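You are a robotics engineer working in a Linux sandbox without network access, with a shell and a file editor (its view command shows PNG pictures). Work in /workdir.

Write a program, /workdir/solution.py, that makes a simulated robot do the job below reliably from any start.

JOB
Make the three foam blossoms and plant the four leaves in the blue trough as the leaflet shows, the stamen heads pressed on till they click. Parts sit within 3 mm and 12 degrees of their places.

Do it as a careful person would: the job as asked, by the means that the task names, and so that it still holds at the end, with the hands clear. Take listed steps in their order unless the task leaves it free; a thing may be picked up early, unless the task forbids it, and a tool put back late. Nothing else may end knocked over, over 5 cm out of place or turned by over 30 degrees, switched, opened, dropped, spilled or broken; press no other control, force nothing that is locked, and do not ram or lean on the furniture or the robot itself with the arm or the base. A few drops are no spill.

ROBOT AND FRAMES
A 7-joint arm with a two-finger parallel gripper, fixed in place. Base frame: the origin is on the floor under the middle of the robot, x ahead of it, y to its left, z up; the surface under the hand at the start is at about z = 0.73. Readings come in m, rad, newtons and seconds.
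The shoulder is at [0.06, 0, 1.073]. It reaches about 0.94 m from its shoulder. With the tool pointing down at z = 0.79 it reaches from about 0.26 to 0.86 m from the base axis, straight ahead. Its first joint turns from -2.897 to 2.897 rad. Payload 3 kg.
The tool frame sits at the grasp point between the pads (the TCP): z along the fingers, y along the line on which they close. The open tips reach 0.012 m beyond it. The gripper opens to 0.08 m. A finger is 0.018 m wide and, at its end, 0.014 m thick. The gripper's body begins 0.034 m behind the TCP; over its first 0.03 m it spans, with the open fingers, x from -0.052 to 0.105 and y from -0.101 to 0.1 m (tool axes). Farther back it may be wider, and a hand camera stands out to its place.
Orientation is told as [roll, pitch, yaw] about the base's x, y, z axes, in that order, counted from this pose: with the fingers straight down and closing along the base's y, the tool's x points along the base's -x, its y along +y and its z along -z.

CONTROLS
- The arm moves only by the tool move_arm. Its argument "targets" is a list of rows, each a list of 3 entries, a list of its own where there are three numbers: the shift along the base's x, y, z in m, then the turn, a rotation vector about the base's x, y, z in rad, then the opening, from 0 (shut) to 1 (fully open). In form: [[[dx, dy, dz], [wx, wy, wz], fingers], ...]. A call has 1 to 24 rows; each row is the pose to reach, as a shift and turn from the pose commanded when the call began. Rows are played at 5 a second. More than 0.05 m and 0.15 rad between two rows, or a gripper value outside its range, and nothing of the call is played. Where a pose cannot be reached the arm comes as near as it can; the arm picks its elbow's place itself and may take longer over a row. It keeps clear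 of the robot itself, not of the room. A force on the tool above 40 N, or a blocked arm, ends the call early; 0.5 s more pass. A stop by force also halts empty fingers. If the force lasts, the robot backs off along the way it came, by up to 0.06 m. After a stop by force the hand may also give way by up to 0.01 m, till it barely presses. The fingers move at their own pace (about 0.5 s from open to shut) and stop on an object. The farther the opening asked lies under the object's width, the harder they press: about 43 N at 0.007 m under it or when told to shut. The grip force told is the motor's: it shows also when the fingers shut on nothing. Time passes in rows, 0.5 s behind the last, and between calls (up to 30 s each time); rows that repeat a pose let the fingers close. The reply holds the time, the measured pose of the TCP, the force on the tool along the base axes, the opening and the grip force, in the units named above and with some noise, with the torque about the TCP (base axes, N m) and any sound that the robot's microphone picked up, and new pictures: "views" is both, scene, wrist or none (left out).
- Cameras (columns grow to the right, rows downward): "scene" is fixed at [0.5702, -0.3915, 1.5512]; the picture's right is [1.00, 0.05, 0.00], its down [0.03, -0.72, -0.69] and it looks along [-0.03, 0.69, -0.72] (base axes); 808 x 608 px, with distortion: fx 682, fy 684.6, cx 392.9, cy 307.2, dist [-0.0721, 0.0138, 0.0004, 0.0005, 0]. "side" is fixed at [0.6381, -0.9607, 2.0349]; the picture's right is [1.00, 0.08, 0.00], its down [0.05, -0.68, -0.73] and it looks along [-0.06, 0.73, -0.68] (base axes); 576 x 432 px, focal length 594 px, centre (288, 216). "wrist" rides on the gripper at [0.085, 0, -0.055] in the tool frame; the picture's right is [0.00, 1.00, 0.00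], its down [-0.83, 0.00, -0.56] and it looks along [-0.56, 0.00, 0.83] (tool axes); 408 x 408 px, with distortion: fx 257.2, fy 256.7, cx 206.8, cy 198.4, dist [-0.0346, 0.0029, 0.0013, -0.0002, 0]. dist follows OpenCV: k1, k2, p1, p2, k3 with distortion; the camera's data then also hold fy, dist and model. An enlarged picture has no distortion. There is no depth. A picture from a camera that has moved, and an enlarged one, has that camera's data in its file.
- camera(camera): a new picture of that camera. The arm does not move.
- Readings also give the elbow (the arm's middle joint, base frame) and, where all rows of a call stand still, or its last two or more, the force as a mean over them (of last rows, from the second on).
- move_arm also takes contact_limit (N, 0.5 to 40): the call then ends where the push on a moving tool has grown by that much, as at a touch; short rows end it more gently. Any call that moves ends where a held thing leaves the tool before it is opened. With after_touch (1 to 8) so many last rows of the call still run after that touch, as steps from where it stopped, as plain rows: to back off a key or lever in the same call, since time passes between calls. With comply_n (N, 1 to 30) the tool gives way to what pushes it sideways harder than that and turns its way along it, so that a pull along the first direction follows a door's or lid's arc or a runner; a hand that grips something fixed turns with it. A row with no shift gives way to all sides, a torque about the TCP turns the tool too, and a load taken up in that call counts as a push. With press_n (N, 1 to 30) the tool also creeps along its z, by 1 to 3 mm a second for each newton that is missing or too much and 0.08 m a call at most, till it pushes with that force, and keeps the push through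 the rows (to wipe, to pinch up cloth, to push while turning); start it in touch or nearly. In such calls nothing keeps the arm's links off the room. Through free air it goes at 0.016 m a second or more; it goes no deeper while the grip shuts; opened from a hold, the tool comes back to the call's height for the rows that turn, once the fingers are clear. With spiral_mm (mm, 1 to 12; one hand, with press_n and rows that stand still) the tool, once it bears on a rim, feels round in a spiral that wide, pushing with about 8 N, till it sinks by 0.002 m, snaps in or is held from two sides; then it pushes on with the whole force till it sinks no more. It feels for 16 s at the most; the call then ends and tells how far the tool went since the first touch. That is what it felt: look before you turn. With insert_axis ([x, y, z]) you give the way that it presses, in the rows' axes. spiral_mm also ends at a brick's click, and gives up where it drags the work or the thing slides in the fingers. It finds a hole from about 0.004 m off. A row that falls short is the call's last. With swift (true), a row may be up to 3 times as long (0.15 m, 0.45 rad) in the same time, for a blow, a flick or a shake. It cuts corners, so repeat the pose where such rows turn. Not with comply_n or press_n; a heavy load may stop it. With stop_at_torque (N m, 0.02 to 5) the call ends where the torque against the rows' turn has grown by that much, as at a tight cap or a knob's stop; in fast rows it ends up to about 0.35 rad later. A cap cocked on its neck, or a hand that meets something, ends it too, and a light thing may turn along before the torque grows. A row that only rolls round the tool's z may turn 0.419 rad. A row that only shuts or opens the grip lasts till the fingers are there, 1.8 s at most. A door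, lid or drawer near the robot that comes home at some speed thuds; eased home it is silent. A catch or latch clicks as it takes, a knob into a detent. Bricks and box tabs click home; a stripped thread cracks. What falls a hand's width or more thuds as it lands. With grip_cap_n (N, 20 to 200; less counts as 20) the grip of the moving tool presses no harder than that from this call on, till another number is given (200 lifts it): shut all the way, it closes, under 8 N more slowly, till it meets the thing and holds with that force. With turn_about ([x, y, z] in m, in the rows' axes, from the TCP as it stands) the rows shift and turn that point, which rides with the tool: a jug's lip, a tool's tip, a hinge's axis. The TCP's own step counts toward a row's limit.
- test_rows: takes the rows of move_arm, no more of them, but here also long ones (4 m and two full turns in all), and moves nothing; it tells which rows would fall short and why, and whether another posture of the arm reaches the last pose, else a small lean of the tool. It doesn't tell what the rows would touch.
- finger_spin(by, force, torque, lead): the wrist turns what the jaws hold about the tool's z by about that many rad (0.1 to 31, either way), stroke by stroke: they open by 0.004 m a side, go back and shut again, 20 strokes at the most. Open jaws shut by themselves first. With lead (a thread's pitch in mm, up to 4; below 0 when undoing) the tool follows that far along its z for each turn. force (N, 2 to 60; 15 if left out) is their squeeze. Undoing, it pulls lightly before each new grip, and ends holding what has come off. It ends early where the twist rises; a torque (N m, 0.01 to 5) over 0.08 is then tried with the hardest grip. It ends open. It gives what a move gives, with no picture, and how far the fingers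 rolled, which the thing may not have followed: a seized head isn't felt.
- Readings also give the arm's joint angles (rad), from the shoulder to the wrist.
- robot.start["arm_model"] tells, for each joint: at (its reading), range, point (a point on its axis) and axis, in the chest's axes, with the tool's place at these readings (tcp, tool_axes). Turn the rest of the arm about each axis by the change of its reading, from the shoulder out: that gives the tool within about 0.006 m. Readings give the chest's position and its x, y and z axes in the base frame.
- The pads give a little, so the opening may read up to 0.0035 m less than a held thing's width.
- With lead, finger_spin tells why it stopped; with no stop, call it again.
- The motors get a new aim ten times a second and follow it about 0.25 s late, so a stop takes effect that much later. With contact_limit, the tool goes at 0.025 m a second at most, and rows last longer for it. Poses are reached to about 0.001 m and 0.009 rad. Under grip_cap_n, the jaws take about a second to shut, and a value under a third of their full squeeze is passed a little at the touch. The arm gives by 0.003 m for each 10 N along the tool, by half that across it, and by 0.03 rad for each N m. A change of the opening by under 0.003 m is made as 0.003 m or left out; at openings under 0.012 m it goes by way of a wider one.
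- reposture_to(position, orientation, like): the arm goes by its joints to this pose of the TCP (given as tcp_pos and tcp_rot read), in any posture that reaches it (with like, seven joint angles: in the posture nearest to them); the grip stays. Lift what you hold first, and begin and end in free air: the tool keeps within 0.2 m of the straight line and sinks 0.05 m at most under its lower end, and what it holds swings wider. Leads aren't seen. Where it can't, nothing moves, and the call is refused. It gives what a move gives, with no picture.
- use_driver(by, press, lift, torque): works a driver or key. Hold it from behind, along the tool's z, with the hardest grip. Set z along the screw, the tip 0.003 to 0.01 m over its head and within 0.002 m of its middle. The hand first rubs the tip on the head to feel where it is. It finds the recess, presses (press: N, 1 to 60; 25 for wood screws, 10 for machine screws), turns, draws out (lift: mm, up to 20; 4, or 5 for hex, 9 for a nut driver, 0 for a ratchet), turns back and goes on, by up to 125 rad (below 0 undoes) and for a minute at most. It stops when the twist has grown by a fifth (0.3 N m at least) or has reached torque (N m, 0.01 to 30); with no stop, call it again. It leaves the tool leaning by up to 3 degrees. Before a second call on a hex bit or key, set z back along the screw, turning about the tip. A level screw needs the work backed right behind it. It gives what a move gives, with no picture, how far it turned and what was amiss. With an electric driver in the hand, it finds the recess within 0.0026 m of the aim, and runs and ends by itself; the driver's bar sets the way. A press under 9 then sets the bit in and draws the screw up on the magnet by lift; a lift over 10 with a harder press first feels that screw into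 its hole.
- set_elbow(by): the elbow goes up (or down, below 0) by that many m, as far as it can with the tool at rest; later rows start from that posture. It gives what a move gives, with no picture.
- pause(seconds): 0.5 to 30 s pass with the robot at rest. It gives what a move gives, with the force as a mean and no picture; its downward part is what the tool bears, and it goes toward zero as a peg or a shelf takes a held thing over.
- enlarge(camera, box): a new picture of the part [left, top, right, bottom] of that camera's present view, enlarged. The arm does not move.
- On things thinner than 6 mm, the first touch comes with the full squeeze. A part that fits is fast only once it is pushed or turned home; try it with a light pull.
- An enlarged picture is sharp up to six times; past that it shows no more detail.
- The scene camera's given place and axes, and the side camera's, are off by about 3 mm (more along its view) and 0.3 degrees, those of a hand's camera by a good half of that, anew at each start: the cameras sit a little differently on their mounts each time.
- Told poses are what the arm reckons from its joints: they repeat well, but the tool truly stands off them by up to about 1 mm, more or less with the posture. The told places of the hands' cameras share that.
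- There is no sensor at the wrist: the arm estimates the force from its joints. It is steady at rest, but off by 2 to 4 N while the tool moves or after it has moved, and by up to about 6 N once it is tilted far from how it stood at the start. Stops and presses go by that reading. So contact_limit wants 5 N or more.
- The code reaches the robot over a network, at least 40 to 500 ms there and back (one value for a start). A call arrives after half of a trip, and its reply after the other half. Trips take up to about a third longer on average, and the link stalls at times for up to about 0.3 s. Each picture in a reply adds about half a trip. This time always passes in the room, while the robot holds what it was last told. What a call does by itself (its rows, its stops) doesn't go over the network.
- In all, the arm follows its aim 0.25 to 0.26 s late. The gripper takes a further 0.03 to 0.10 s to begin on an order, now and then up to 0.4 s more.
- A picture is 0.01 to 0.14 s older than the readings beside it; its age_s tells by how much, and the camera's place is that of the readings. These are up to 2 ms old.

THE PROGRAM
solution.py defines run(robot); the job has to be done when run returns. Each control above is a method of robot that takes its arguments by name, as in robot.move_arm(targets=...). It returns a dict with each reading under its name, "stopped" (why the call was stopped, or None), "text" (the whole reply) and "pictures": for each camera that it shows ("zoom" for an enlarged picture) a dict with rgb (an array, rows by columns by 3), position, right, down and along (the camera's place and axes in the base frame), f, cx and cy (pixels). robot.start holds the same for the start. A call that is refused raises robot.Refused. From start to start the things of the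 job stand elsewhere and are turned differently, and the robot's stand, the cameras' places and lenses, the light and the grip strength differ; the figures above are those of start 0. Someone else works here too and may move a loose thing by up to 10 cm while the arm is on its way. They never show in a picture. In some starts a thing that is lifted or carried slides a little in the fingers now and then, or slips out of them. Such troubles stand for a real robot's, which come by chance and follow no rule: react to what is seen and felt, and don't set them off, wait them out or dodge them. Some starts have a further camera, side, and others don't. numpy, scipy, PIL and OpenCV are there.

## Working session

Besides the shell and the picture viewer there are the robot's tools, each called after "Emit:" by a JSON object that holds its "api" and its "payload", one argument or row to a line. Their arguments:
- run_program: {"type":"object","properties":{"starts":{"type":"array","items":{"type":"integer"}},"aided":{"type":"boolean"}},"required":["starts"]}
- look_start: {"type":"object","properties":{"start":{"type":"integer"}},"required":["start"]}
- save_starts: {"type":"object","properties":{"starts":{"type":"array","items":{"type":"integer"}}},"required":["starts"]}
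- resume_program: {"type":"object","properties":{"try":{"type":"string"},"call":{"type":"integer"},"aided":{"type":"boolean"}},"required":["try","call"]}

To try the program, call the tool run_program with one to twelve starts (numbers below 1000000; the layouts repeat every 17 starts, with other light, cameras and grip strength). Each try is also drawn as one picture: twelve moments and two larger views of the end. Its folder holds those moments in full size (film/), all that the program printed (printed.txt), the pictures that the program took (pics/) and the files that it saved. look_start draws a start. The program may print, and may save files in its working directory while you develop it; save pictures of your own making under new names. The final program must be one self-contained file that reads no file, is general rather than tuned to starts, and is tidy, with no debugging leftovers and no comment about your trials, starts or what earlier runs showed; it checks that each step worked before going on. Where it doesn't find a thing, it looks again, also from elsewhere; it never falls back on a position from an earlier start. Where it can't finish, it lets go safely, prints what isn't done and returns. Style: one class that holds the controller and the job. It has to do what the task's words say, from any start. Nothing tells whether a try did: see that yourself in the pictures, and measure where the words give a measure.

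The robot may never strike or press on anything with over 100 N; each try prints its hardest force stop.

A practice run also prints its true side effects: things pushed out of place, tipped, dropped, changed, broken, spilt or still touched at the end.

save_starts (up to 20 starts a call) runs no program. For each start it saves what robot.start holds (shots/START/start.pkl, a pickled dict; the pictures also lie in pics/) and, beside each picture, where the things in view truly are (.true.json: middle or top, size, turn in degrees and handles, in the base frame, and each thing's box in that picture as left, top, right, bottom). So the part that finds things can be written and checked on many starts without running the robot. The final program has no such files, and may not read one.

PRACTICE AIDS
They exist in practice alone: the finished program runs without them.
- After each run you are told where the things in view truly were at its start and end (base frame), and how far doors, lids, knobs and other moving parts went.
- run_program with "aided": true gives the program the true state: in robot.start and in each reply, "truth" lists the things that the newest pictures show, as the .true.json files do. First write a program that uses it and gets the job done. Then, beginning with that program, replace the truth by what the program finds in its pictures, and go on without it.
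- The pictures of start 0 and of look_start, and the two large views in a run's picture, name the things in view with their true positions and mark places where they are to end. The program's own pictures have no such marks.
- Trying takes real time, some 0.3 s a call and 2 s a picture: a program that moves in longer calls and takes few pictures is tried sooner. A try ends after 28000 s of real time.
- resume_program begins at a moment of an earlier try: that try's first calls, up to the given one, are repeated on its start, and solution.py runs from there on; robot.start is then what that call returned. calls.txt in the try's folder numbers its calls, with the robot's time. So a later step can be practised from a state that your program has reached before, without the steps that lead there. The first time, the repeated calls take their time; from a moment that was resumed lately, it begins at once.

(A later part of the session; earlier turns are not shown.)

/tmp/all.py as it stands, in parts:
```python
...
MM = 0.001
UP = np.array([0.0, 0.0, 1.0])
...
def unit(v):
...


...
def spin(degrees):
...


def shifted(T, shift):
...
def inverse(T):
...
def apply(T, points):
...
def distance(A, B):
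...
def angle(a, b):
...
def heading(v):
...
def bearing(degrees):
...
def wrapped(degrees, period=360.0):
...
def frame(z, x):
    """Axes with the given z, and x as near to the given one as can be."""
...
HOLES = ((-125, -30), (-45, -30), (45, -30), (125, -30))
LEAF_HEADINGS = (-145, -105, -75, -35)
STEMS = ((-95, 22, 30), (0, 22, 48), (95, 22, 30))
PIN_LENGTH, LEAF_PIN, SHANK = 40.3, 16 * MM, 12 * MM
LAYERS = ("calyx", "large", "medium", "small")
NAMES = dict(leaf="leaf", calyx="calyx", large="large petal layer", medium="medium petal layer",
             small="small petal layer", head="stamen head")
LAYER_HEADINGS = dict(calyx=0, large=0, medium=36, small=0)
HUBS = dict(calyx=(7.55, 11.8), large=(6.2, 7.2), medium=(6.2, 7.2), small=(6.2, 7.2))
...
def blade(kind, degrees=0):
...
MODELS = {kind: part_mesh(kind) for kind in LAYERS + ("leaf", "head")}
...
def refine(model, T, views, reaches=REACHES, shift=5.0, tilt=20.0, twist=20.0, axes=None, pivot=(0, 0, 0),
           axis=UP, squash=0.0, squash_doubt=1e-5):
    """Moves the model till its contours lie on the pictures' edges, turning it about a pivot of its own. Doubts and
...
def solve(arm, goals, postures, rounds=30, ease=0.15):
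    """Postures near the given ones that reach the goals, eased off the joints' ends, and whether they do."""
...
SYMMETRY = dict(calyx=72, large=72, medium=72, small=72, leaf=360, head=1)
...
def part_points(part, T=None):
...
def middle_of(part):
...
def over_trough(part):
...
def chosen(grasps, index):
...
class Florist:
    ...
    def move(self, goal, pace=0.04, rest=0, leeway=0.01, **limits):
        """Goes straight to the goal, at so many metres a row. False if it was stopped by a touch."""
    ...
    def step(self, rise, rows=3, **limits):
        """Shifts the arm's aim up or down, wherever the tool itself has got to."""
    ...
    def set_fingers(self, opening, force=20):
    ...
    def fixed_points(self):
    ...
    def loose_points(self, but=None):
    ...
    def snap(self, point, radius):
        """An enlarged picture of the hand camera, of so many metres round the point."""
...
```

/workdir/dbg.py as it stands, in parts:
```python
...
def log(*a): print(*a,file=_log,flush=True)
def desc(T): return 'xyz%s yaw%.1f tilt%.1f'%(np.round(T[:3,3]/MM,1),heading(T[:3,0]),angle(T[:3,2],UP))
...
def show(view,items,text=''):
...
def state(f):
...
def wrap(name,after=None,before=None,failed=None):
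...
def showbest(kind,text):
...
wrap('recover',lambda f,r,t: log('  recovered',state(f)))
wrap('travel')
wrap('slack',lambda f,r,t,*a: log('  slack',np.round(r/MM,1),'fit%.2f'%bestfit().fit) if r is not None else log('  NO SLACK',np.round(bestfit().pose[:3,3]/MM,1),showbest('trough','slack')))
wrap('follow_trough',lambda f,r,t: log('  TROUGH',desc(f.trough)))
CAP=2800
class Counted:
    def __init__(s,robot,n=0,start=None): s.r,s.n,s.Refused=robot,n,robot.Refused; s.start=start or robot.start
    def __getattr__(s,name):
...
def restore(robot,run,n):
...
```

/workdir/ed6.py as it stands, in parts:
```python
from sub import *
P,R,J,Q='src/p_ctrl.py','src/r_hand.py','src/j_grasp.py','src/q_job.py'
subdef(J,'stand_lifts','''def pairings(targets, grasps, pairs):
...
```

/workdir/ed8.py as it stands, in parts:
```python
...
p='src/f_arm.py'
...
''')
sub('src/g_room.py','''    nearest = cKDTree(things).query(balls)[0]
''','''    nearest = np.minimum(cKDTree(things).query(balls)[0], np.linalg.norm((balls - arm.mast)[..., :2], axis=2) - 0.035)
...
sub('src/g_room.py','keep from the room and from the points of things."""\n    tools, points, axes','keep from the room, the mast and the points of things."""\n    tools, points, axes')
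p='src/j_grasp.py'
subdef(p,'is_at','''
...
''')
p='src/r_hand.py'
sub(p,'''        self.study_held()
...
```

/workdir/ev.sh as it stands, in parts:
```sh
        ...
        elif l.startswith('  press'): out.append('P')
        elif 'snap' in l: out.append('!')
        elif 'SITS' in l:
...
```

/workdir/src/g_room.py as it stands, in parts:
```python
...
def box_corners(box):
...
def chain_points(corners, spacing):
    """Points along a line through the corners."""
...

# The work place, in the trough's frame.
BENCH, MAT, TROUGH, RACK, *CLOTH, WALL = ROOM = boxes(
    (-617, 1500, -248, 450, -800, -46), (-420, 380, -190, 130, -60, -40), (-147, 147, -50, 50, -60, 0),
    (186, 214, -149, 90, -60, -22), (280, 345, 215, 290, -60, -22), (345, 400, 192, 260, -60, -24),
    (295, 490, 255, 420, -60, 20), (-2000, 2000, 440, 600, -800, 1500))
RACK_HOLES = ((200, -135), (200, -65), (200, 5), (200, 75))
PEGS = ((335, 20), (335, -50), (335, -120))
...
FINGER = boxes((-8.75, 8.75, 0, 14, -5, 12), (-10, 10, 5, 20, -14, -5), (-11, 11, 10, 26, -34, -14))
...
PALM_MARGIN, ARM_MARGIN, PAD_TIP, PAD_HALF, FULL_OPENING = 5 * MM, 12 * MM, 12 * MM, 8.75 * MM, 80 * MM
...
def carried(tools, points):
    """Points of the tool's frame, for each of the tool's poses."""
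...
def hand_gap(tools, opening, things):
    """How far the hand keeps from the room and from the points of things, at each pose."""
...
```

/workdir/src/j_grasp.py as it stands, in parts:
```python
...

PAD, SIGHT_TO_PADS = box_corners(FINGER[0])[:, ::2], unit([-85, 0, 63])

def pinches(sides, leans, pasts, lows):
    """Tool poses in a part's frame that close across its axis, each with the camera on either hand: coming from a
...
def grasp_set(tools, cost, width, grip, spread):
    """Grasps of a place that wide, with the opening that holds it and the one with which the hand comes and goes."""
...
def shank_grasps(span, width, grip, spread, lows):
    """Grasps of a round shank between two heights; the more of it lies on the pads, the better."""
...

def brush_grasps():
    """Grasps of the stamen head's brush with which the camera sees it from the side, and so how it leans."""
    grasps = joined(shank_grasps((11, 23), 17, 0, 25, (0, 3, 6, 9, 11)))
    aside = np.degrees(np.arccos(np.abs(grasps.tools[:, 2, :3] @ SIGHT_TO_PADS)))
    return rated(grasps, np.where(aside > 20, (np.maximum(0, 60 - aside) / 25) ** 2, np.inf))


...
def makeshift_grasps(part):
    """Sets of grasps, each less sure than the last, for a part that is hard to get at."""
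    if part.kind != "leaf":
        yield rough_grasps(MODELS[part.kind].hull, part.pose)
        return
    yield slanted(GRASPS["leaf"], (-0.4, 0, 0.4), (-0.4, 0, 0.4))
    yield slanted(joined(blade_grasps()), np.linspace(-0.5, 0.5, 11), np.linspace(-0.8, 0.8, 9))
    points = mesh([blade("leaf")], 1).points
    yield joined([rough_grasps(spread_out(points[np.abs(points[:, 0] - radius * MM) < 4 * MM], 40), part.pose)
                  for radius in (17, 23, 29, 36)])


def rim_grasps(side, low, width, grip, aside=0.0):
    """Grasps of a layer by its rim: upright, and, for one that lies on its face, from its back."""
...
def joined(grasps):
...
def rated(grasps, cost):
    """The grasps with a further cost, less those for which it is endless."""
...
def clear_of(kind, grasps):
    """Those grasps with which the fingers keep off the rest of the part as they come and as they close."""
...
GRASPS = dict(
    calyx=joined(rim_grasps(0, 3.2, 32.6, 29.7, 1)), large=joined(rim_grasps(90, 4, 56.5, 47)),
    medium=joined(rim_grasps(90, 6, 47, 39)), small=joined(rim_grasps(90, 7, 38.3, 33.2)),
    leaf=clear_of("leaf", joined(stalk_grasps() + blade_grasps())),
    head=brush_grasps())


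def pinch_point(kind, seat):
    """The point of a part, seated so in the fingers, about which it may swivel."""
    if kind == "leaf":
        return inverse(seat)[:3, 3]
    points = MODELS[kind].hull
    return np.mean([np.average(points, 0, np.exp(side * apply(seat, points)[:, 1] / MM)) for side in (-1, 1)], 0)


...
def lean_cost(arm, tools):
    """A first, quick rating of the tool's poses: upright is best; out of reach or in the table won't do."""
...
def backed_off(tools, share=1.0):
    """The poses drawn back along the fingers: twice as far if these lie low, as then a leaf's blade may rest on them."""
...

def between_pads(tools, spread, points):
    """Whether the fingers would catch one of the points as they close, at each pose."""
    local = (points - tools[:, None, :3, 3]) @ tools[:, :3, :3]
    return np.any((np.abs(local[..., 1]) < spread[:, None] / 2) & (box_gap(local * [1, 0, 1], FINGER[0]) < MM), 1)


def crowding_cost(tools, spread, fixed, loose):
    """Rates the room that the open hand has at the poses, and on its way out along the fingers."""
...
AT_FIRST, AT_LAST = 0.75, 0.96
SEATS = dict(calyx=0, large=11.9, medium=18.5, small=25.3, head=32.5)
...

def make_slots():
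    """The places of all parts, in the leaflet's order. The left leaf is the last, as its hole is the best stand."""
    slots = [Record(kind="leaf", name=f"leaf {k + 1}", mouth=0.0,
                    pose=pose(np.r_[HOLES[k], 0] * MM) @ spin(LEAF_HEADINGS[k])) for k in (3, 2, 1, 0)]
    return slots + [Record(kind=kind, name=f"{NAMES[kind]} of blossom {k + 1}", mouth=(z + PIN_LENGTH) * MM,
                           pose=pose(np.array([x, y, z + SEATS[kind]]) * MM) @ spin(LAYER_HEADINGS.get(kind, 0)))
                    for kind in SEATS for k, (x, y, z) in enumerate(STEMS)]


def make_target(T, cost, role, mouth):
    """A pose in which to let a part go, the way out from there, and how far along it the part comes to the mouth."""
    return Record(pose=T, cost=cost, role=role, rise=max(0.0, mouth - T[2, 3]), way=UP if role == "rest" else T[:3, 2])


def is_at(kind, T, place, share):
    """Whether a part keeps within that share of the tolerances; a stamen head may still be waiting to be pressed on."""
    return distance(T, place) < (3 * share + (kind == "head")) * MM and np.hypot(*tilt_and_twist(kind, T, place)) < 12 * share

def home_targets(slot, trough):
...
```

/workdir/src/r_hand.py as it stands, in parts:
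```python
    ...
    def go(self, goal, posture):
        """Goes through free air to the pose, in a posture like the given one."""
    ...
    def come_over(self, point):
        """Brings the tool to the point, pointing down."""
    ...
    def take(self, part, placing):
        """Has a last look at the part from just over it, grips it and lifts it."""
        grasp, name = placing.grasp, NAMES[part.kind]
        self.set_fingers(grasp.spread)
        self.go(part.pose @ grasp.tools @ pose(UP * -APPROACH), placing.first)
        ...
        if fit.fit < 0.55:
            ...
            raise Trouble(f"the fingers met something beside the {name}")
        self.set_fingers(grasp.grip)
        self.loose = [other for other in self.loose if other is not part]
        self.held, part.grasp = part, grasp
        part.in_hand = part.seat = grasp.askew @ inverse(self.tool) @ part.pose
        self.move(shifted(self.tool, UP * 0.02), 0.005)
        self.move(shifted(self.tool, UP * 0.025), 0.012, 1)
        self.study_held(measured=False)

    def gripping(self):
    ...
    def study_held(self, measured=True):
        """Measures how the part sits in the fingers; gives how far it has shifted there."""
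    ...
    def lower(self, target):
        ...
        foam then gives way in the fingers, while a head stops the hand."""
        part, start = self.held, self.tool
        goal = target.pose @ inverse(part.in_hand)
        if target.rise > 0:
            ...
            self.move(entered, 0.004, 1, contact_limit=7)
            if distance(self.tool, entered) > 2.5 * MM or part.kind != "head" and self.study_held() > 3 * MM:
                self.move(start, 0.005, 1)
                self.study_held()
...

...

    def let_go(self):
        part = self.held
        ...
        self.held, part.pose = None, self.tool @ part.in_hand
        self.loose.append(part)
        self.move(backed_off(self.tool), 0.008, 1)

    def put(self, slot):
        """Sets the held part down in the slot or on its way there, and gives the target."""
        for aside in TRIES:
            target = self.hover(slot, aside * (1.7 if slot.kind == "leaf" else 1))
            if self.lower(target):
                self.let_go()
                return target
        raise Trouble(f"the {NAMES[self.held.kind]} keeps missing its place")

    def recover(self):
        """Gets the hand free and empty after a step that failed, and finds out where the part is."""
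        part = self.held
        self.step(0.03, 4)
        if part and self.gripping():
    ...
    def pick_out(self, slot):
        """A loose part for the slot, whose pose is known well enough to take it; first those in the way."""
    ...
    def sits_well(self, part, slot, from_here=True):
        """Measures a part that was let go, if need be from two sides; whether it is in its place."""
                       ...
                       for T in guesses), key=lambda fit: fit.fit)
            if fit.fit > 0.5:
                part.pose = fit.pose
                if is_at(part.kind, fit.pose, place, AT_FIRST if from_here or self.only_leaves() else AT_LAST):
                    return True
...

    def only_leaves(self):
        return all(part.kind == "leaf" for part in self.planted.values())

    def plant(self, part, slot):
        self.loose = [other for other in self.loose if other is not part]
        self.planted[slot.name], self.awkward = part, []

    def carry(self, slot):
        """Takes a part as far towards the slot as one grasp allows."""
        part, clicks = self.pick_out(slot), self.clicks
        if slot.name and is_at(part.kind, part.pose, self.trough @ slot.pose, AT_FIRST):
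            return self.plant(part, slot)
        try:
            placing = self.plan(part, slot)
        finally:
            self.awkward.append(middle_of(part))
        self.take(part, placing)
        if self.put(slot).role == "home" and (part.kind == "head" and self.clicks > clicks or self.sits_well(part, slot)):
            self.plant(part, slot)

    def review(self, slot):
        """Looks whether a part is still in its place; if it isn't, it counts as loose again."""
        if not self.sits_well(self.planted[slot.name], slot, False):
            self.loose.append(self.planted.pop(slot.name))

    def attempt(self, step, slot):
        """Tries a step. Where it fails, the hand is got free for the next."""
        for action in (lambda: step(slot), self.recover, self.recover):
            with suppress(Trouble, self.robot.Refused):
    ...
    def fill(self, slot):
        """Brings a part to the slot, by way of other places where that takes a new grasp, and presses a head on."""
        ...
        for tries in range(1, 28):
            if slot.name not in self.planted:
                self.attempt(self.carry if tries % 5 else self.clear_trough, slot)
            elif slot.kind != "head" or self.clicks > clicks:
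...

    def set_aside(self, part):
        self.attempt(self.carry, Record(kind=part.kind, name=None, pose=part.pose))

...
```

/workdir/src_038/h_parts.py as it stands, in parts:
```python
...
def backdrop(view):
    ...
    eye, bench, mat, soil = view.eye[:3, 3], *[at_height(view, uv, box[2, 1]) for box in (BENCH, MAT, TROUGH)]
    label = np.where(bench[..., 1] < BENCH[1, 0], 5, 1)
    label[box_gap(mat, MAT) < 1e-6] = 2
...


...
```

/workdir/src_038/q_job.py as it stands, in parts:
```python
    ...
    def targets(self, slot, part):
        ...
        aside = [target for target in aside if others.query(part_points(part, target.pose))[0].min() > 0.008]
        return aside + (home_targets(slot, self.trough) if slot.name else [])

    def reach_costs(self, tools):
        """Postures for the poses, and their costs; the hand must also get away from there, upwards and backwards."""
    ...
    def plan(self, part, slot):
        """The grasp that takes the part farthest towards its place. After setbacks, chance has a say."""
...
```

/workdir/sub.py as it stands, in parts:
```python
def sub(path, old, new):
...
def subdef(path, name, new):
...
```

```bash
cd /workdir; export OMP_NUM_THREADS=1 OPENBLAS_NUM_THREADS=1; cp -r src src_039; grep -n "BENCH" src/*.py | cut -c1-140; cat > ed9.py <<'E'
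from sub import *
G,H,J,Q,R='src/g_room.py','src/h_parts.py','src/j_grasp.py','src/q_job.py','src/r_hand.py'
sub(G,'''# The work place, in the trough's frame.
''','''# The work place, in the trough's frame. The bench's box juts out, so that the hand never dips below its front edge.
''')
sub(G,'(-617, 1500, -248, 450, -800, -46)','(-1500, 1500, -400, 450, -800, -46)')
sub(G,'RACK_HOLES = ','BENCH_FRONT = -248 * MM\nRACK_HOLES = ')
sub(H,'BENCH[1, 0]','BENCH_FRONT')
# heads
subdef(J,'brush_grasps','''
def end_on(tools):
    """How far the camera looks off the axis of a stamen head that is gripped so; it must see it from the side
    to tell how it leans."""
    return np.degrees(np.arccos(np.abs(tools[..., 2, :3] @ SIGHT_TO_PADS)))


def brush_grasps(least):
    """Grasps of the stamen head's brush with which the camera looks at least so far off its axis."""
    grasps = joined(shank_grasps((11, 23), 17, 0, 25, (0, 3, 6, 9, 11)))
    aside = end_on(grasps.tools)
    return rated(grasps, np.where(aside > least, (np.maximum(0, 60 - aside) / 25) ** 2, np.inf))
'''.replace('end_on','sight_angle'))
sub(J,'head=brush_grasps())','head=brush_grasps(SIDE_ON))')
sub(J,'PAD, SIGHT_TO_PADS = box_corners(FINGER[0])[:, ::2], unit([-85, 0, 63])','PAD, SIGHT_TO_PADS, SIDE_ON = box_corners(FINGER[0])[:, ::2], unit([-85, 0, 63]), 50')
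sub(J,'''    if part.kind != "leaf":
        yield rough''','''    if part.kind == "head":
        yield brush_grasps(20)
    if part.kind != "leaf":
        yield rough''')
sub(Q,'''        return aside + (home_targets(slot, self.trough) if slot.name else [])''','''        end_on = part is self.held and part.kind == "head" and sight_angle(inverse(part.in_hand)) < SIDE_ON - 10
        return aside + (home_targets(slot, self.trough) if slot.name and not end_on else [])''')
# slots
subdef(J,'make_slots','''
def make_slots():
    """The places of all parts, in the leaflet's order. The left leaf is the last, as its hole is the best stand."""
    slots = [Record(kind="leaf", name=f"leaf {k + 1}", mouth=0.0, below=None,
                    pose=pose(np.r_[HOLES[k], 0] * MM) @ spin(LEAF_HEADINGS[k])) for k in (3, 2, 1, 0)]
    for kind in SEATS:
        for k, (x, y, z) in enumerate(STEMS):
            slots.append(Record(kind=kind, name=f"{NAMES[kind]} of blossom {k + 1}", mouth=(z + PIN_LENGTH) * MM,
                                pose=pose(np.array([x, y, z + SEATS[kind]]) * MM) @ spin(LAYER_HEADINGS.get(kind, 0)),
                                below=slots[-len(STEMS)] if kind != "calyx" else None))
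    return slots


def anywhere(part):
    """A slot that stands for any free place on the mat."""
    return Record(kind=part.kind, name=None, pose=part.pose, below=None)
''')
sub(J,'''def pinch_point(''','''# Poses with the open fingers on either side of a planted leaf's blade.
FORKS = grasp_set(pinches(0, range(-15, 76, 15), -18, 15), 0, 27.2, 38, 38)[0]


def pinch_point(''')
sub(J,'''def between_pads(''','''def swung(T, point, degrees):
    """T turned about the upright through the point."""
    return pose(point) @ spin(degrees) @ pose(-point) @ T


def between_pads(''')
# taking
sub(R,'''        self.set_fingers(grasp.grip)
        self.loose =''','''        self.grip(part, grasp)
        self.loose =''')
sub(R,'''        self.move(shifted(self.tool, UP * 0.02), 0.005)
        self.move(shifted(self.tool, UP * 0.025), 0.012, 1)
        self.study_held(measured=False)
''','''        self.lift()
        self.study_held(measured=False)

    def grip(self, part, grasp):
        """Closes the fingers; anew if they went too deep into a calyx, whose pointed sepals would lodge in the pads."""
        self.set_fingers(grasp.grip)
        for _ in range(3):
            if part.kind == "calyx" and self.reply["grip_width"] < grasp.grip - 0.8 * MM:
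                self.set_fingers(grasp.spread)
                self.set_fingers(grasp.grip)

    def lift(self):
        """Lifts the held part, and draws it aside on the way where a planted leaf hangs over it or over the hand."""
        things, load, ways = self.things(), part_points(self.held, self.held.in_hand), []
        asides = [size * bearing(degrees) for size in (0.012, 0.024, 0.036) for degrees in range(0, 360, 45)]
        for aside in [0 * UP] + ([] if over_trough(self.held) else asides):
            corners = [UP * 0.012, UP * 0.022 + aside, UP * 0.045 + aside]
            tools = np.array([shifted(self.tool, shift) for shift in chain_points(np.divide(corners, MM), 5)])
            gap = np.minimum(hand_gap(tools, self.opening, things), cKDTree(things).query(carried(tools, load))[0].min(1))
            if not aside.any() or solve(self.arm, tools[-1], self.posture[None], 10)[1][0]:
                ways.append((np.sum(np.maximum(0, 7 - gap / MM) ** 2) + np.linalg.norm(aside) / (4 * MM), corners))
        start = self.tool
        for shift, pace in zip(min(ways, key=lambda way: way[0])[1], (0.005, 0.007, 0.012)):
            self.move(shifted(start, shift), pace, rest=pace > 0.01)
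''')
sub(J,'rim_grasps(0, 3.2, 32.6, 29.7, 1)','rim_grasps(0, 3.2, 32.6, 30.1, 1)')
sub(R,'''        part, start = self.held, self.tool
        goal''','''        part, start, width = self.held, self.tool, self.reply["grip_width"]
        goal''')
sub(R,'''            if distance(self.tool, entered) > 2.5 * MM or part.kind != "head" and self.study_held() > 3 * MM:
''','''            wedged = part.kind in LAYERS and self.reply["grip_width"] > width + 0.9 * MM
            if distance(self.tool, entered) > 2.5 * MM or wedged or part.kind != "head" and self.study_held() > 3 * MM:
''')
sub(R,'''    def let_go(self):''','''    def tamp(self, slot):
        """Pushes down a layer that has stuck on its pin, with a finger on either side of the pin."""
        self.set_fingers(0.007)
        hub = (self.trough @ slot.pose)[:3, 3] + UP * (HUBS[slot.kind][1] * MM + PAD_TIP)
        self.come_over(np.r_[hub[:2], slot.mouth + PAD_TIP + 0.015])
        start = self.tool
        self.move(pose(hub + UP * 0.3 * MM, start[:3, :3]), 0.005, 1, contact_limit=9)
        self.move(start, 0.008)

    def turn_leaf(self, part, degrees):
        """Swings a leaf round in its hole, with its blade between the open fingers. False if there is no room for that."""
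        hole, play = part.pose[:3, 3], np.sign(degrees) * np.degrees((FORKS.spread - FORKS.width) / 2 / 0.027)
        spread, fixed, loose = np.full(len(FORKS.tools), FORKS.spread), self.fixed_points(), self.loose_points(part)
        sweep = [swung(part.pose @ FORKS.tools, hole, share * (degrees + play)) for share in np.linspace(0, 1, 5)]
        postures, cost = self.reach_costs(sweep[0])
        for tools in sweep:
            cost += (lean_cost(self.arm, tools) + crowding_cost(tools, spread, fixed, loose)) / 2
            cost[~solve(self.arm, tools, postures, 10)[1]] = np.inf
        if np.isinf(cost.min()):
            return False
        sweep = [tools[cost.argmin()] for tools in sweep]
        self.set_fingers(FORKS.spread)
        self.go(backed_off(sweep[0]), postures[cost.argmin()])
        for tool in sweep + [swung(sweep[-1], hole, -play)]:
            if not self.move(tool, 0.005, 1, contact_limit=8):
                break
        part.pose = swung(part.pose, hole, degrees)
        self.move(backed_off(self.tool), 0.008, 1)
        return True

    def let_go(self):''')
sub(R,'''            if fit.fit > 0.5:
                part.pose = fit.pose
''','''            part.sure = fit.fit > 0.5 or part.sure and len(views) > 1
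            if fit.fit > 0.5:
                part.pose = fit.pose
''')
sub(R,'''    def only_leaves(self):''','''    def threaded(self, part, slot):
        """Whether the part is in the slot's hole or on its pin."""
        place = self.trough @ slot.pose
        off = np.abs(part.pose[:3, 3] - place[:3, 3]) / MM
        return (part.sure and np.hypot(*off[:2]) < 2.5 and off[2] < (2.5 if part.kind == "leaf" else 30)
                and angle(part.pose[:3, 2], UP) < 12)

    def ease(self, part, slot):
        """Turns a leaf that points amiss, or tamps a layer that sits too high; whether there was any such thing to do."""
        place = self.trough @ slot.pose
        twist = wrapped(heading(place[:3, 0]) - heading(part.pose[:3, 0]), SYMMETRY[part.kind])
        if part.kind == "leaf":
            return 4 < abs(twist) < 70 and self.turn_leaf(part, twist)
        if part.kind in LAYERS and part.pose[2, 3] > place[2, 3] + 3 * AT_FIRST * MM and abs(twist) < 12 * AT_FIRST:
            self.tamp(slot)
            return True
        return False

    def secure(self, part, slot, from_here=False):
        """Plants a part that is in its place, or can be eased into it; whether it did."""
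        for tries_left in (2, 1, 0):
            well = self.sits_well(part, slot, from_here and tries_left == 2)
            if not (tries_left and self.threaded(part, slot) and self.ease(part, slot)):
                break
        if well:
            self.plant(part, slot)
        return well

    def only_leaves(self):''')
subdef(R,'carry','''
    def carry(self, slot):
        """Takes a part as far towards the slot as one grasp allows. One that lies amiss on the slot's blossom is only
        laid aside, so that the layer under it can be looked at."""
        part, clicks = self.pick_out(slot), self.clicks
        if slot.name and self.threaded(part, slot) and self.secure(part, slot):
            return
        on_blossom = slot.below and distance(part.pose, self.trough @ slot.pose) < 0.045 and part.pose[2, 3] > 0.025
        goal = anywhere(part) if on_blossom else slot
        try:
            placing = self.plan(part, goal)
        finally:
            self.awkward.append(middle_of(part))
        self.take(part, placing)
        if self.put(goal).role != "home":
            return self.review(slot.below) if on_blossom else None
        if part.kind == "head" and self.clicks > clicks:
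            self.plant(part, slot)
        else:
            self.secure(part, slot, True)
''')
subdef(R,'review','''
    def review(self, slot):
        """Looks whether a part is still in its place; if it isn't, it counts as loose again."""
        self.loose.append(self.planted.pop(slot.name))
        self.secure(self.loose[-1], slot)
''')
sub(R,'''        self.planted[slot.name], self.awkward = part, []''','''        self.planted[slot.name], self.awkward, part.sure = part, [], True''')
sub(R,'''            if slot.name not in self.planted:
                self.attempt(self.carry if''','''            if slot.below and slot.below.name not in self.planted:
                self.fill(slot.below)
            elif slot.name not in self.planted:
                self.attempt(self.carry if''')
sub(R,'Record(kind=part.kind, name=None, pose=part.pose))','anywhere(part))')
E
python ed9.py; sed -n '/def sits_well/,/def threaded/p' src/r_hand.py
```

```text
src/g_room.py:41:BENCH, MAT, TROUGH, RACK, *CLOTH, WALL = ROOM = boxes(
src/g_room.py:50:SHEAR = np.array([[1, 0, 0, 0], [0, 1, 0.577, 0.151 - 0.577 * BENCH[2, 1]], [0, 0, 1, 0], [0, 0, 0, 1]])
src/g_room.py:84:    return np.max([np.where(box_gap(points * [1, 1, 0] + UP * box[2, 0], box) <= 0, box[2, 1], BENCH[2, 1])
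src/h_parts.py:11:    eye, bench, mat, soil = view.eye[:3, 3], *[at_height(view, uv, box[2, 1]) for box in (BENCH, MAT, TROUGH)]
src/h_parts.py:12:    label = np.where(bench[..., 1] < BENCH[1, 0], 5, 1)
src/r_hand.py:299:                self.move(shifted(self.tool, UP * (BENCH[2, 1] - self.tool[2, 3])), 0.005, contact_limit=6)
    def sits_well(self, part, slot, from_here=True):
        """Measures a part that was let go, if need be from two sides; whether it is in its place."""
        views, middle, head = [], apply(self.trough @ slot.pose, MODELS[part.kind].middle), part.kind == "head"
        for here in (from_here and not head, False):
            views.append(self.snap(middle, 0.04) if here else self.look(middle, 0.04, 0.14, views, (35, 50) if head else (60, 90)))
            slack = self.slack(middle)
            if slack is None and not here:
                self.follow_trough()
                return self.sits_well(part, slot, False) if from_here else False
            place = shifted(self.trough @ slot.pose, np.zeros(3) if slack is None else slack)
            guesses = [place, part.pose] + [place @ spin(yaw) for yaw in (-14, 14, -28, 28) if not head]
            view = behind(views[-1], self.others(part))
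            fit = max((refine(MODELS[part.kind], T, [view], FINE_REACHES if head else REACHES, shift=(1, 1, 0.3), tilt=3, twist=8)
                       for T in guesses), key=lambda fit: fit.fit)
            part.sure = fit.fit > 0.5 or part.sure and len(views) > 1
            if fit.fit > 0.5:
                part.pose = fit.pose
                if is_at(part.kind, fit.pose, place, AT_FIRST if from_here or self.only_leaves() else AT_LAST):
                    return True
        return False

    def threaded(self, part, slot):
```

```bash
cd /workdir; export OMP_NUM_THREADS=1 OPENBLAS_NUM_THREADS=1; cat > ed10.py <<'E'
from sub import *
G,H,J,Q,R='src/g_room.py','src/h_parts.py','src/j_grasp.py','src/q_job.py','src/r_hand.py'
sub(J,'FORKS = grasp_set(pinches(0, range(-15, 76, 15), -18, 15), 0, 27.2, 38, 38)[0]','''FORKS = clear_of("leaf", joined(grasp_set(pinches(0, range(-15, 76, 15), -18, 15), 0, 27.2, 38, 38)))
FORK_PLAY = np.degrees((38 - 27.2) / 2 / 27)''')
sub(R,'''        hole, play = part.pose[:3, 3], np.sign(degrees) * np.degrees((FORKS.spread - FORKS.width) / 2 / 0.027)
        spread, fixed, loose = np.full(len(FORKS.tools), FORKS.spread), self.fixed_points(), self.loose_points(part)
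''','''        hole, play, fixed, loose = part.pose[:3, 3], np.sign(degrees) * FORK_PLAY, self.fixed_points(), self.loose_points(part)
''')
sub(R,'crowding_cost(tools, spread, fixed, loose)) / 2','crowding_cost(tools, FORKS.spread, fixed, loose)) / 2')
sub(R,'self.set_fingers(FORKS.spread)','self.set_fingers(FORKS.spread[0])')
subdef(R,'lift','''
    def lift(self):
        """Lifts the held part, and draws it aside on the way where a planted leaf hangs over it or over the hand."""
        start, things, load, ways = self.tool, self.things(), part_points(self.held, self.held.in_hand), []
        sizes, nearest = (12, 24, 36) if self.held.pose[2, 3] < -0.012 else (), cKDTree(things)
        for aside in [0 * UP] + [size * bearing(degrees) for size in sizes for degrees in range(0, 360, 45)]:
            corners = np.outer((12, 22, 45), UP) + np.outer((0, 1, 1), aside)
            tools = np.array([shifted(start, shift) for shift in chain_points(corners, 5)])
            gap = np.minimum(hand_gap(tools, self.opening, things), nearest.query(carried(tools, load))[0].min(1))
            if not aside.any() or solve(self.arm, tools[-1], self.posture[None], 10)[1][0]:
                ways.append((np.sum(np.maximum(0, 7 - gap / MM) ** 2) + np.linalg.norm(aside) / 4, corners))
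        for shift in min(ways, key=lambda way: way[0])[1]:
            self.move(shifted(start, shift * MM), 0.006, 1)
''')
sub(R,'''        views, middle, head = [], apply(self.trough @ slot.pose, MODELS[part.kind].middle), part.kind == "head"
        for here in (from_here and not head, False):
''','''        views, head = [], part.kind == "head"
        for here in (from_here and not head, False):
            middle = apply(self.trough @ slot.pose, MODELS[part.kind].middle)
''')
sub(R,'''                return self.sits_well(part, slot, False) if from_here else False
''','')
sub('dbg.py',"wrap('travel')\n","""wrap('travel')
wrap('turn_leaf',lambda f,r,t,p,d: log('  turned',r,'%.1f'%d,state(f)))
wrap('tamp',lambda f,r,t,*a: log('  tamped',state(f)))
wrap('grip',lambda f,r,t,*a: log('  grip',state(f)))
wrap('lift',lambda f,r,t: log('  lifted aside',np.round((f.tool[:2,3]-_last['from'][:2,3])/MM)) if np.linalg.norm(f.tool[:2,3]-_last['from'][:2,3])>.005 else 0,before=lambda f:_last.update({'from':f.tool}))
""")
sub('ev.sh',"        elif 'snap' in l","""        elif l.startswith('  turned'): out.append('<%s%s>'%('' if 'True' in l else 'NO',l.split()[2]))
        elif l.startswith('  tamped'): out.append('<tamp>')
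        elif l.startswith('  lifted'): out.append('^')
        elif 'limit at 40' in l: out.append('[40N]')
        elif 'snap' in l""")
E
python ed10.py; cat > chk38.py <<'E'
from st import *
print(len(FORKS.cost),FORKS.cost.round(2),len(GRASPS['head'].cost))
class Stop(Exception): pass
for run in sys.argv[1:]:
    n=max(int(p[-8:-4]) for p in glob.glob('runs/%s/s[0-9]*.pkl'%run) if int(p[-8:-4])<1450); out=[]
    for k in range(1,5):
      for tw in (-25,8,35):
        f=state(run,n); p=f.planted.pop('leaf %d'%k,None)
        if p is None: continue
        p.pose=swung(p.pose,p.pose[:3,3],-tw); f.loose.append(p); f.set_fingers=lambda *a:0
        def go(T,q): raise Stop(T)
        f.go=go
        try: f.turn_leaf(p,tw); out.append('NO')
        except Stop as e: T=e.args[0]; out.append('%.0f%s'%(angle(T[:3,2],-UP),'u' if T[2,0]>0 else 'd'))
      out.append('|')
    print(run,len(f.planted),*out)
E
python chk38.py 039_start{28,32,36,46,47,50,51,52,53} 037_start{20,21,22,23,24,26,27,31}
```

```text
14 [0. 0. 0. 0. 0. 0. 0. 0. 0. 0. 0. 0. 0. 0.] 9972
039_start28 16 5d 5d 20u | 5d 5d 35u | 20d 5d 5d | 5d 5d 5d |
039_start32 17 21u 6d 21u | 5d 5d 35u | | 5d 5d 5d |
039_start36 16 5d 20u 20u | 6d 6d 35u | 35d 5d 5d | 6d 6d 6d |
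039_start46 17 4d 19u 19u | 6d 6d 36u | 20u 5d 5d | 6d 6d 6u |
039_start47 15 3u 3u 3u | 4d 4d 34u | 34d 4d 4d | 5d 5d 5d |
039_start50 17 20u 20u 20u | 5d 5d 35u | 20d 5d 5d | 5d 5d 5d |
039_start51 17 5d 5d 5d | 6d 6d 36u | 35u 5d 5d | 5d 5d 5d |
039_start52 17 4d 4d 19u | 5d 5d 35u | 35d 5d 5d | 4d 4d 4d |
039_start53 17 19u 19u 19u | 34d 5d 34u | 35d 5d 5d | 4d 4d 4u |Traceback (most recent call last):
  File "/workdir/chk38.py", line 13, in <module>
    try: f.turn_leaf(p,tw); out.append('NO')
         ~~~~~~~~~~~^^^^^^
  File "/tmp/all.py", line 1847, in turn_leaf
    postures, cost = self.reach_costs(sweep[0])
                     ~~~~~~~~~~~~~~~~^^^^^^^^^^
  File "/tmp/all.py", line 1633, in reach_costs
    postures, cost = self.best_postures(tools, self.things())
                     ~~~~~~~~~~~~~~~~~~^^^^^^^^^^^^^^^^^^^^^^
  File "/tmp/all.py", line 1450, in best_postures
    clear = arm_gap(self.arm, postures.reshape(-1, 7), things).reshape(reached.shape) > 0
            ~~~~~~~^^^^^^^^^^^^^^^^^^^^^^^^^^^^^^^^^^^^^^^^^^^
  File "/tmp/all.py", line 684, in arm_gap
    nearest = np.minimum(cKDTree(things).query(balls)[0], np.linalg.norm((balls - arm.mast)[..., :2], axis=2) - 0.035)
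                                                                                  ^^^^^^^^
AttributeError: 'types.SimpleNamespace' object has no attribute 'mast'
```

```bash
cd /workdir; awk '/#1489/{on=1} on' runs/039_start47/log.txt | head -8 | cut -c1-200; R=runs/039_start47; python mont.py v/a.png 4 0.6 $R/d21{4,5,6,7}.jpg $R/d2{28,29,30,31}.jpg
```

```text
== stamen head of blossom 1 cpu338 real2323 #1489 t2319 tcp[-84.2  36.8 134.8] ln17 w25.1 g0.1 F[ 1.7 -0.7  0.2]
 look2 0.5s [-96.  36.  76.]  ['d214', 'd215']
 look1 1.4s [-96.  36.  76.] head?[-109   36] ['d216']
 look2 4.1s [-109.   36.   13.] head?[-105   37] ['d217', 'd218']
 look2 0.5s [-105.   37.   63.]  ['d219', 'd220']
 look2 2.8s [282.   0. -29.] head[282   0] ['d221', 'd222']
 plan 0.5s xyz[271.   -5.2 -33.9] yaw107.6 tilt84.1 -> home xyz[-96.3  36.8  64.1] yaw37.3 tilt0.0 c3.9 G [-5.5  4.6 17.8] th90 ln6 w17
  held moved2.8 [-19.9  -0.    7.9] xyz[268.5  -6.   10.7] yaw107.0 tilt83.9 fit0.67 n35 sq0.00 d223 #1537 t2390 tcp[285.9   2.2  20.7] ln6 w16.5 g19.7 F[ 2.6 -0.9 -1.1]
```

View /workdir/v/a.png

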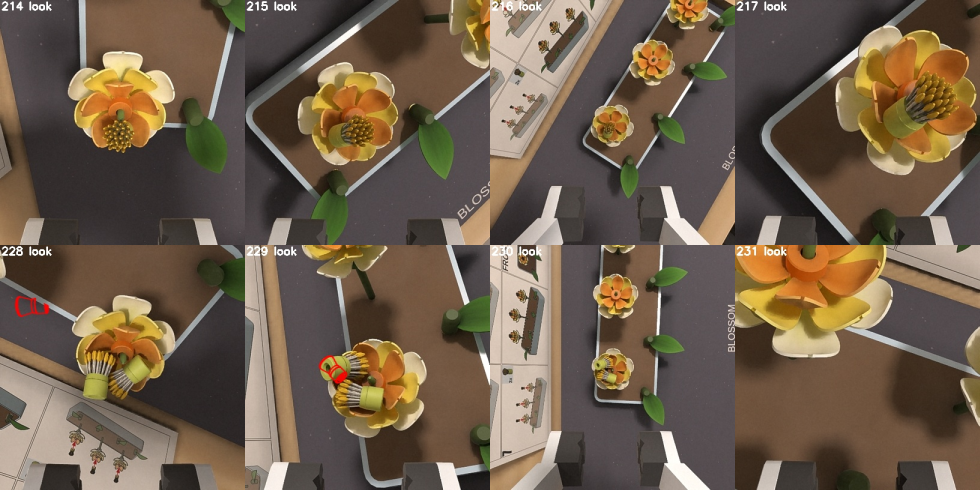

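```bash
cd /workdir; cat > t3.py <<'E'
def run(robot):
    f=restore(robot,'039_start42',595); f.opening=.0297; place=pose(np.array([95,22,30.])*MM)
    part=[p for p in f.loose if p.kind=='calyx'][0]; f.loose.remove(part)
    def see(t):
        v=f.snap(place[:3,3],.04); r=max((refine(MODELS['calyx'],shifted(place,(dx*f.tool[:3,1]))@spin(a),[v],shift=2,tilt=4,twist=8) for dx in (0,-.004,.004,-.007,.007) for a in (0,20,-20)),key=lambda r:r.fit)
        print(t,state(f),desc(r.pose),'%.2f'%r.fit,show(v,[(MODELS['calyx'],r.pose),(MODELS['trough'],f.trough)],t))
    see('held'); f.set_fingers(.044); see('open'); start=f.tool
    for k in (1,2,3,4):
        f.move(shifted(start,-UP*k*.004),.002,2,contact_limit=15); see('down%d'%k)
    f.move(start,.004,2); see('back'); f.move(shifted(start,UP*.008),.004,2); see('up')
E
sh b.sh t3.py; cat b.sh
```

```text
cat src/[a-y]_*.py dbg.py ${1:-t1.py} > solution.py
```

Emit:
{"api": "resume_program", "payload": {
  "try": "039_start42",
  "call": 636
}}

```text
start 42: the program ran to its end; ended at 869 s after 16 calls; force stops 1, the hardest at 40 N; side effects: none; picture: runs/040_start42/film.png
truly, at the start (base frame, m): calyx middle [0.413, 0.521, 0.742], turned -43.0 degrees; large petal layer middle [0.139, 0.629, 0.736], turned 160.0 degrees; medium petal layer middle [0.227, 0.391, 0.738], turned 37.0 degrees; small petal layer middle [0.338, 0.378, 0.744], turned -28.0 degrees; calyx middle [0.372, 0.477, 0.742], turned -160.0 degrees; large petal layer middle [0.213, 0.571, 0.742], turned 77.0 degrees; medium petal layer middle [0.321, 0.549, 0.743], turned -11.0 degrees; small petal layer middle [0.437, 0.323, 0.744], turned 0.0 degrees; calyx middle [0.479, 0.579, 0.742], turned -9.0 degrees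; large petal layer middle [0.311, 0.741, 0.741], turned -27.0 degrees; medium petal layer middle [0.388, 0.616, 0.743], turned 14.0 degrees; small petal layer middle [0.51, 0.225, 0.744], turned 151.0 degrees; leaf pick middle [0.764, -0.045, 0.745], turned 20.0 degrees; leaf pick middle [0.796, 0.264, 0.735], turned -118.0 degrees; leaf pick middle [0.647, 0.036, 0.751], turned -31.0 degrees; leaf pick middle [0.851, 0.195, 0.751], turned 15.0 degrees
truly, at the end (base frame, m): calyx middle [0.492, 0.452, 0.812], turned -44.0 degrees; large petal layer middle [0.139, 0.629, 0.736], turned 160.0 degrees; medium petal layer middle [0.227, 0.391, 0.738], turned 37.0 degrees; small petal layer middle [0.338, 0.378, 0.744], turned -28.0 degrees; calyx middle [0.558, 0.388, 0.83], turned 172.0 degrees; large petal layer middle [0.213, 0.571, 0.742], turned 77.0 degrees; medium petal layer middle [0.321, 0.549, 0.743], turned -11.0 degrees; small petal layer middle [0.437, 0.323, 0.744], turned 0.0 degrees; calyx middle [0.63, 0.323, 0.812], turned 40.0 degrees; large petal layer middle [0.311, 0.741, 0.741], turned -26.0 degrees; medium petal layer middle [0.388, 0.616, 0.743], turned 14.0 degrees; small petal layer middle [0.51, 0.225, 0.744], turned 151.0 degrees; leaf pick middle [0.408, 0.439, 0.779], turned 174.0 degrees; leaf pick middle [0.544, 0.296, 0.779], turned -119.0 degrees; leaf pick middle [0.618, 0.238, 0.779], turned -82.0 degrees; leaf pick middle [0.469, 0.368, 0.779], turned -150.0 degrees
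held #597 t853 tcp[95.3 22.4 47.1] ln3 w31.0 g7.2 F[ 0.6 -0.7 -0.4] xyz[94.2 22.3 30.9] yaw2.8 tilt2.3 0.87 d001
open #599 t856 tcp[94.9 22.  46.9] ln3 w43.7 g0.0 F[-0.8 -2.5 -1.2] xyz[96.3 27.8 29.8] yaw-1.5 tilt3.6 0.88 d002
down1 #601 t858 tcp[94.7 22.1 44.8] ln3 w43.4 g0.1 F[-0.7 -3.   4.7] xyz[96.1 27.2 29.9] yaw-1.2 tilt4.0 0.87 d003
down2 #603 t860 tcp[96.2 21.5 36.9] ln3 w44.0 g0.0 F[ 0.3 -0.4 -0. ] xyz[96.  26.9 29.5] yaw-1.9 tilt0.5 0.84 d004
down3 #605 t862 tcp[95.4 21.9 36.8] ln3 w44.0 g0.0 F[ 1.6 -1.8  4.1] xyz[96.2 27.1 29.6] yaw-1.7 tilt0.6 0.83 d005
down4 #607 t864 tcp[95.5 22.4 36.7] ln2 w44.0 g0.2 F[ 0.2 -6.2 15.7] xyz[96.1 27.2 29.5] yaw-1.4 tilt0.7 0.82 d006
back #609 t866 tcp[94.1 21.6 39.4] ln4 w44.0 g0.4 F[ 0.1 -0.3 -0. ] xyz[95.9 28.3 29.9] yaw0.4 tilt4.7 0.86 d007
up #611 t869 tcp[94.5 21.9 54.9] ln3 w44.0 g0.1 F[-0.7  0.3  0.7] xyz[96.5 27.6 29.9] yaw13.1 tilt0.5 0.90 d008
```

```bash
cd /workdir; R=runs/040_start42; grep -v '^$' $R/log.txt | cut -c1-160; python mont.py v/a.png 4 0.6 $R/d00{1,2,3,4,5,6,7,8}.jpg
```

```text
    stop 602 stopped in row 5: the force on the tool passed its limit at 40 N (the readings are from af
```

View /workdir/v/a.png

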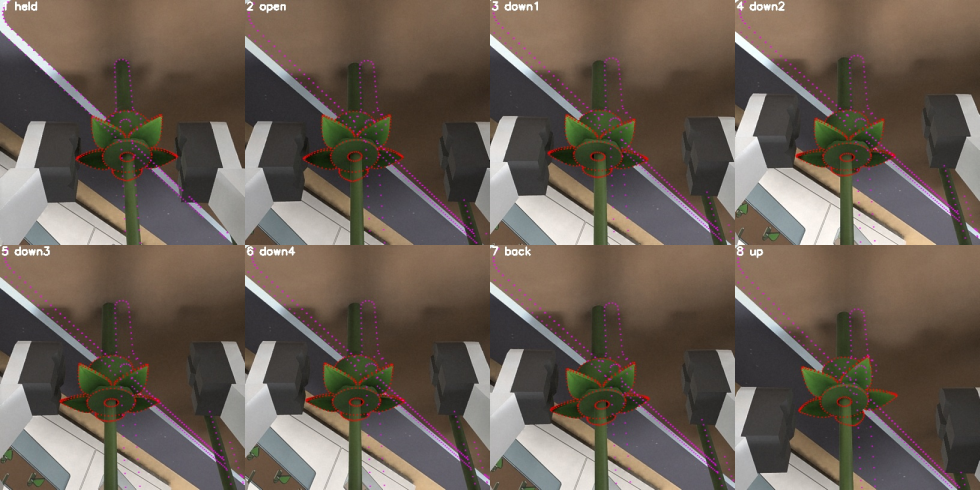

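```bash
cd /workdir; python - <<'E'
s=open('t3.py').read()
s=s[:s.index("    see('held')")]+'''    start=f.tool
    for k in range(1,9):
        f.step(-.001,3); print(k,state(f))
        if f.reply['wrist_force'][2]>14: break
    see('pressed'); f.set_fingers(.044); see('open')
    f.move(start,.004,2); see('back'); f.move(shifted(start,UP*.005),.004,2); see('up')
'''
open('t3.py','w').write(s)
E
sh b.sh t3.py
```

```text
(no output)
```

Emit:
{"api": "resume_program", "payload": {
  "try": "039_start42",
  "call": 636
}}

```text
start 42: the program ran to its end; ended at 870 s after 16 calls; force stops 0; side effects: blossom calyx is still touched; picture: runs/041_start42/film.png
truly, at the start (base frame, m): calyx middle [0.413, 0.521, 0.742], turned -43.0 degrees; large petal layer middle [0.139, 0.629, 0.736], turned 160.0 degrees; medium petal layer middle [0.227, 0.391, 0.738], turned 37.0 degrees; small petal layer middle [0.338, 0.378, 0.744], turned -28.0 degrees; calyx middle [0.372, 0.477, 0.742], turned -160.0 degrees; large petal layer middle [0.213, 0.571, 0.742], turned 77.0 degrees; medium petal layer middle [0.321, 0.549, 0.743], turned -11.0 degrees; small petal layer middle [0.437, 0.323, 0.744], turned 0.0 degrees; calyx middle [0.479, 0.579, 0.742], turned -9.0 degrees; large petal layer middle [0.311, 0.741, 0.741], turned -27.0 degrees; medium petal layer middle [0.388, 0.616, 0.743], turned 14.0 degrees; small petal layer middle [0.51, 0.225, 0.744], turned 151.0 degrees; leaf pick middle [0.764, -0.045, 0.745], turned 20.0 degrees; leaf pick middle [0.796, 0.264, 0.735], turned -118.0 degrees; leaf pick middle [0.647, 0.036, 0.751], turned -31.0 degrees; leaf pick middle [0.851, 0.195, 0.751], turned 15.0 degrees
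truly, at the end (base frame, m): calyx middle [0.493, 0.452, 0.812], turned -44.0 degrees; large petal layer middle [0.139, 0.629, 0.736], turned 160.0 degrees; medium petal layer middle [0.227, 0.391, 0.738], turned 37.0 degrees; small petal layer middle [0.338, 0.378, 0.744], turned -28.0 degrees; calyx middle [0.559, 0.387, 0.83], turned 171.0 degrees; large petal layer middle [0.213, 0.571, 0.742], turned 77.0 degrees; medium petal layer middle [0.321, 0.549, 0.743], turned -11.0 degrees; small petal layer middle [0.437, 0.323, 0.744], turned 0.0 degrees; calyx middle [0.63, 0.322, 0.812], turned 23.0 degrees; large petal layer middle [0.311, 0.741, 0.741], turned -26.0 degrees; medium petal layer middle [0.388, 0.616, 0.743], turned 14.0 degrees; small petal layer middle [0.51, 0.225, 0.744], turned 151.0 degrees; leaf pick middle [0.409, 0.439, 0.779], turned 174.0 degrees; leaf pick middle [0.544, 0.296, 0.779], turned -119.0 degrees; leaf pick middle [0.617, 0.238, 0.779], turned -83.0 degrees; leaf pick middle [0.469, 0.368, 0.779], turned -151.0 degrees
1 #597 t854 tcp[95.1 22.2 46. ] ln3 w31.0 g7.4 F[ 0.8 -0.1 -0.2]
2 #598 t856 tcp[95.3 22.2 45.4] ln3 w31.0 g7.4 F[ 0.6 -0.   0.6]
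3 #599 t857 tcp[95.2 22.4 45.3] ln3 w31.0 g6.9 F[ 0.1 -1.1  3.9]
4 #600 t858 tcp[95.2 22.4 45.3] ln3 w31.0 g6.9 F[ 0.3 -0.8  3.8]
5 #601 t859 tcp[95.1 22.6 45.2] ln3 w31.0 g7.7 F[ 0.  -2.   5.9]
6 #602 t860 tcp[95.2 22.7 45.2] ln3 w31.0 g7.1 F[-1.  -1.3  7.7]
7 #603 t862 tcp[95.2 22.9 45.1] ln3 w31.0 g7.0 F[-0.6 -4.2 10.1]
8 #604 t863 tcp[95.2 22.9 45. ] ln3 w31.0 g7.2 F[-1.6 -3.3 11.6]
pressed #605 t863 tcp[95.2 22.9 45. ] ln3 w31.0 g7.2 F[-1.6 -3.3 11.6] xyz[94.8 22.8 29.4] yaw2.8 tilt2.0 0.87 d001
open #607 t866 tcp[94.7 22.8 45.5] ln3 w43.4 g0.0 F[-1.8 -3.1  2.9] xyz[96.9 27.9 29.5] yaw0.4 tilt1.2 0.87 d002
back #609 t868 tcp[94.8 22.6 45. ] ln2 w43.1 g0.1 F[-2.7 -3.5  8.8] xyz[96.5 27.4 29.9] yaw-0.9 tilt3.9 0.86 d003
up #611 t870 tcp[95.8 21.6 47. ] ln3 w44.0 g0.4 F[-1.2  1.5  0.1] xyz[96.8 27.8 29.8] yaw-3.9 tilt3.4 0.90 d004
```

```bash
cd /workdir; python - <<'E'
from sub import *
R='src/r_hand.py'
sub(R,'''        self.loose.append(part)
        self.move(backed_off(self.tool), 0.008, 1)

''','''        self.loose.append(part)
        if part.kind == "calyx" and part.pose[2, 3] > 0.02:
            self.wipe_off(part)
        self.move(backed_off(self.tool), 0.008, 1)

    def wipe_off(self, part):
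        """Where a calyx on its stem has followed a finger, a sepal is lodged in the pad: slides the finger down past it."""
        view, across = self.snap(middle_of(part), 0.04), self.tool[:3, 1]
        fit = max((refine(MODELS["calyx"], shifted(part.pose, across * aside * MM), [view], shift=1.5, tilt=4, twist=8)
                   for aside in (0, -5.5, 5.5)), key=lambda fit: fit.fit)
        aside = (fit.pose[:3, 3] - part.pose[:3, 3]) @ across
        if fit.fit > 0.7 and abs(aside) > 3.5 * MM:
            self.move(shifted(self.tool, UP * -0.011), 0.001, 2, leeway=0.02)
            self.move(shifted(self.tool, across * aside), 0.002, 1)

''')
sub('dbg.py',"wrap('travel')\n","""wrap('travel')
wrap('wipe_off',lambda f,r,t,*a: log('  wiped',showbest('calyx','wipe'),state(f)) if distance(f.tool,_last['from'])>.002 else 0,before=lambda f,p:_last.update({'from':f.tool}))
""")
sub('ev.sh',"        elif 'snap' in l","""        elif l.startswith('  wiped'): out.append('<wipe>')
        elif 'snap' in l""")
E
cat > t3.py <<'E'
def run(robot):
    f=restore(robot,'039_start42',595); f.opening=.0297; slots=make_slots(); slot=slots[6]
    part=min([p for p in f.loose if p.kind=='calyx'],key=lambda p:not p.sure); f.loose.remove(part)
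    f.held=part; part.grasp=chosen(GRASPS['calyx'],0); part.in_hand=inverse(f.tool)@pose(np.array([94.6,22,31.2])*MM)
    f.let_go(); log('let go',state(f)); f.secure(part,slot,True); f.fill(slot)
    # tamp and turn
    f.tamp(slots[5]); f.review(slots[5])
    for s,a in zip(slots[:4],(25,-12,35,-40)):
        p=f.planted.pop(s.name); f.loose.append(p); f.turn_leaf(p,a); f.plant(p,s); f.review(s)
E
sh b.sh t3.py
```

```text
(no output)
```

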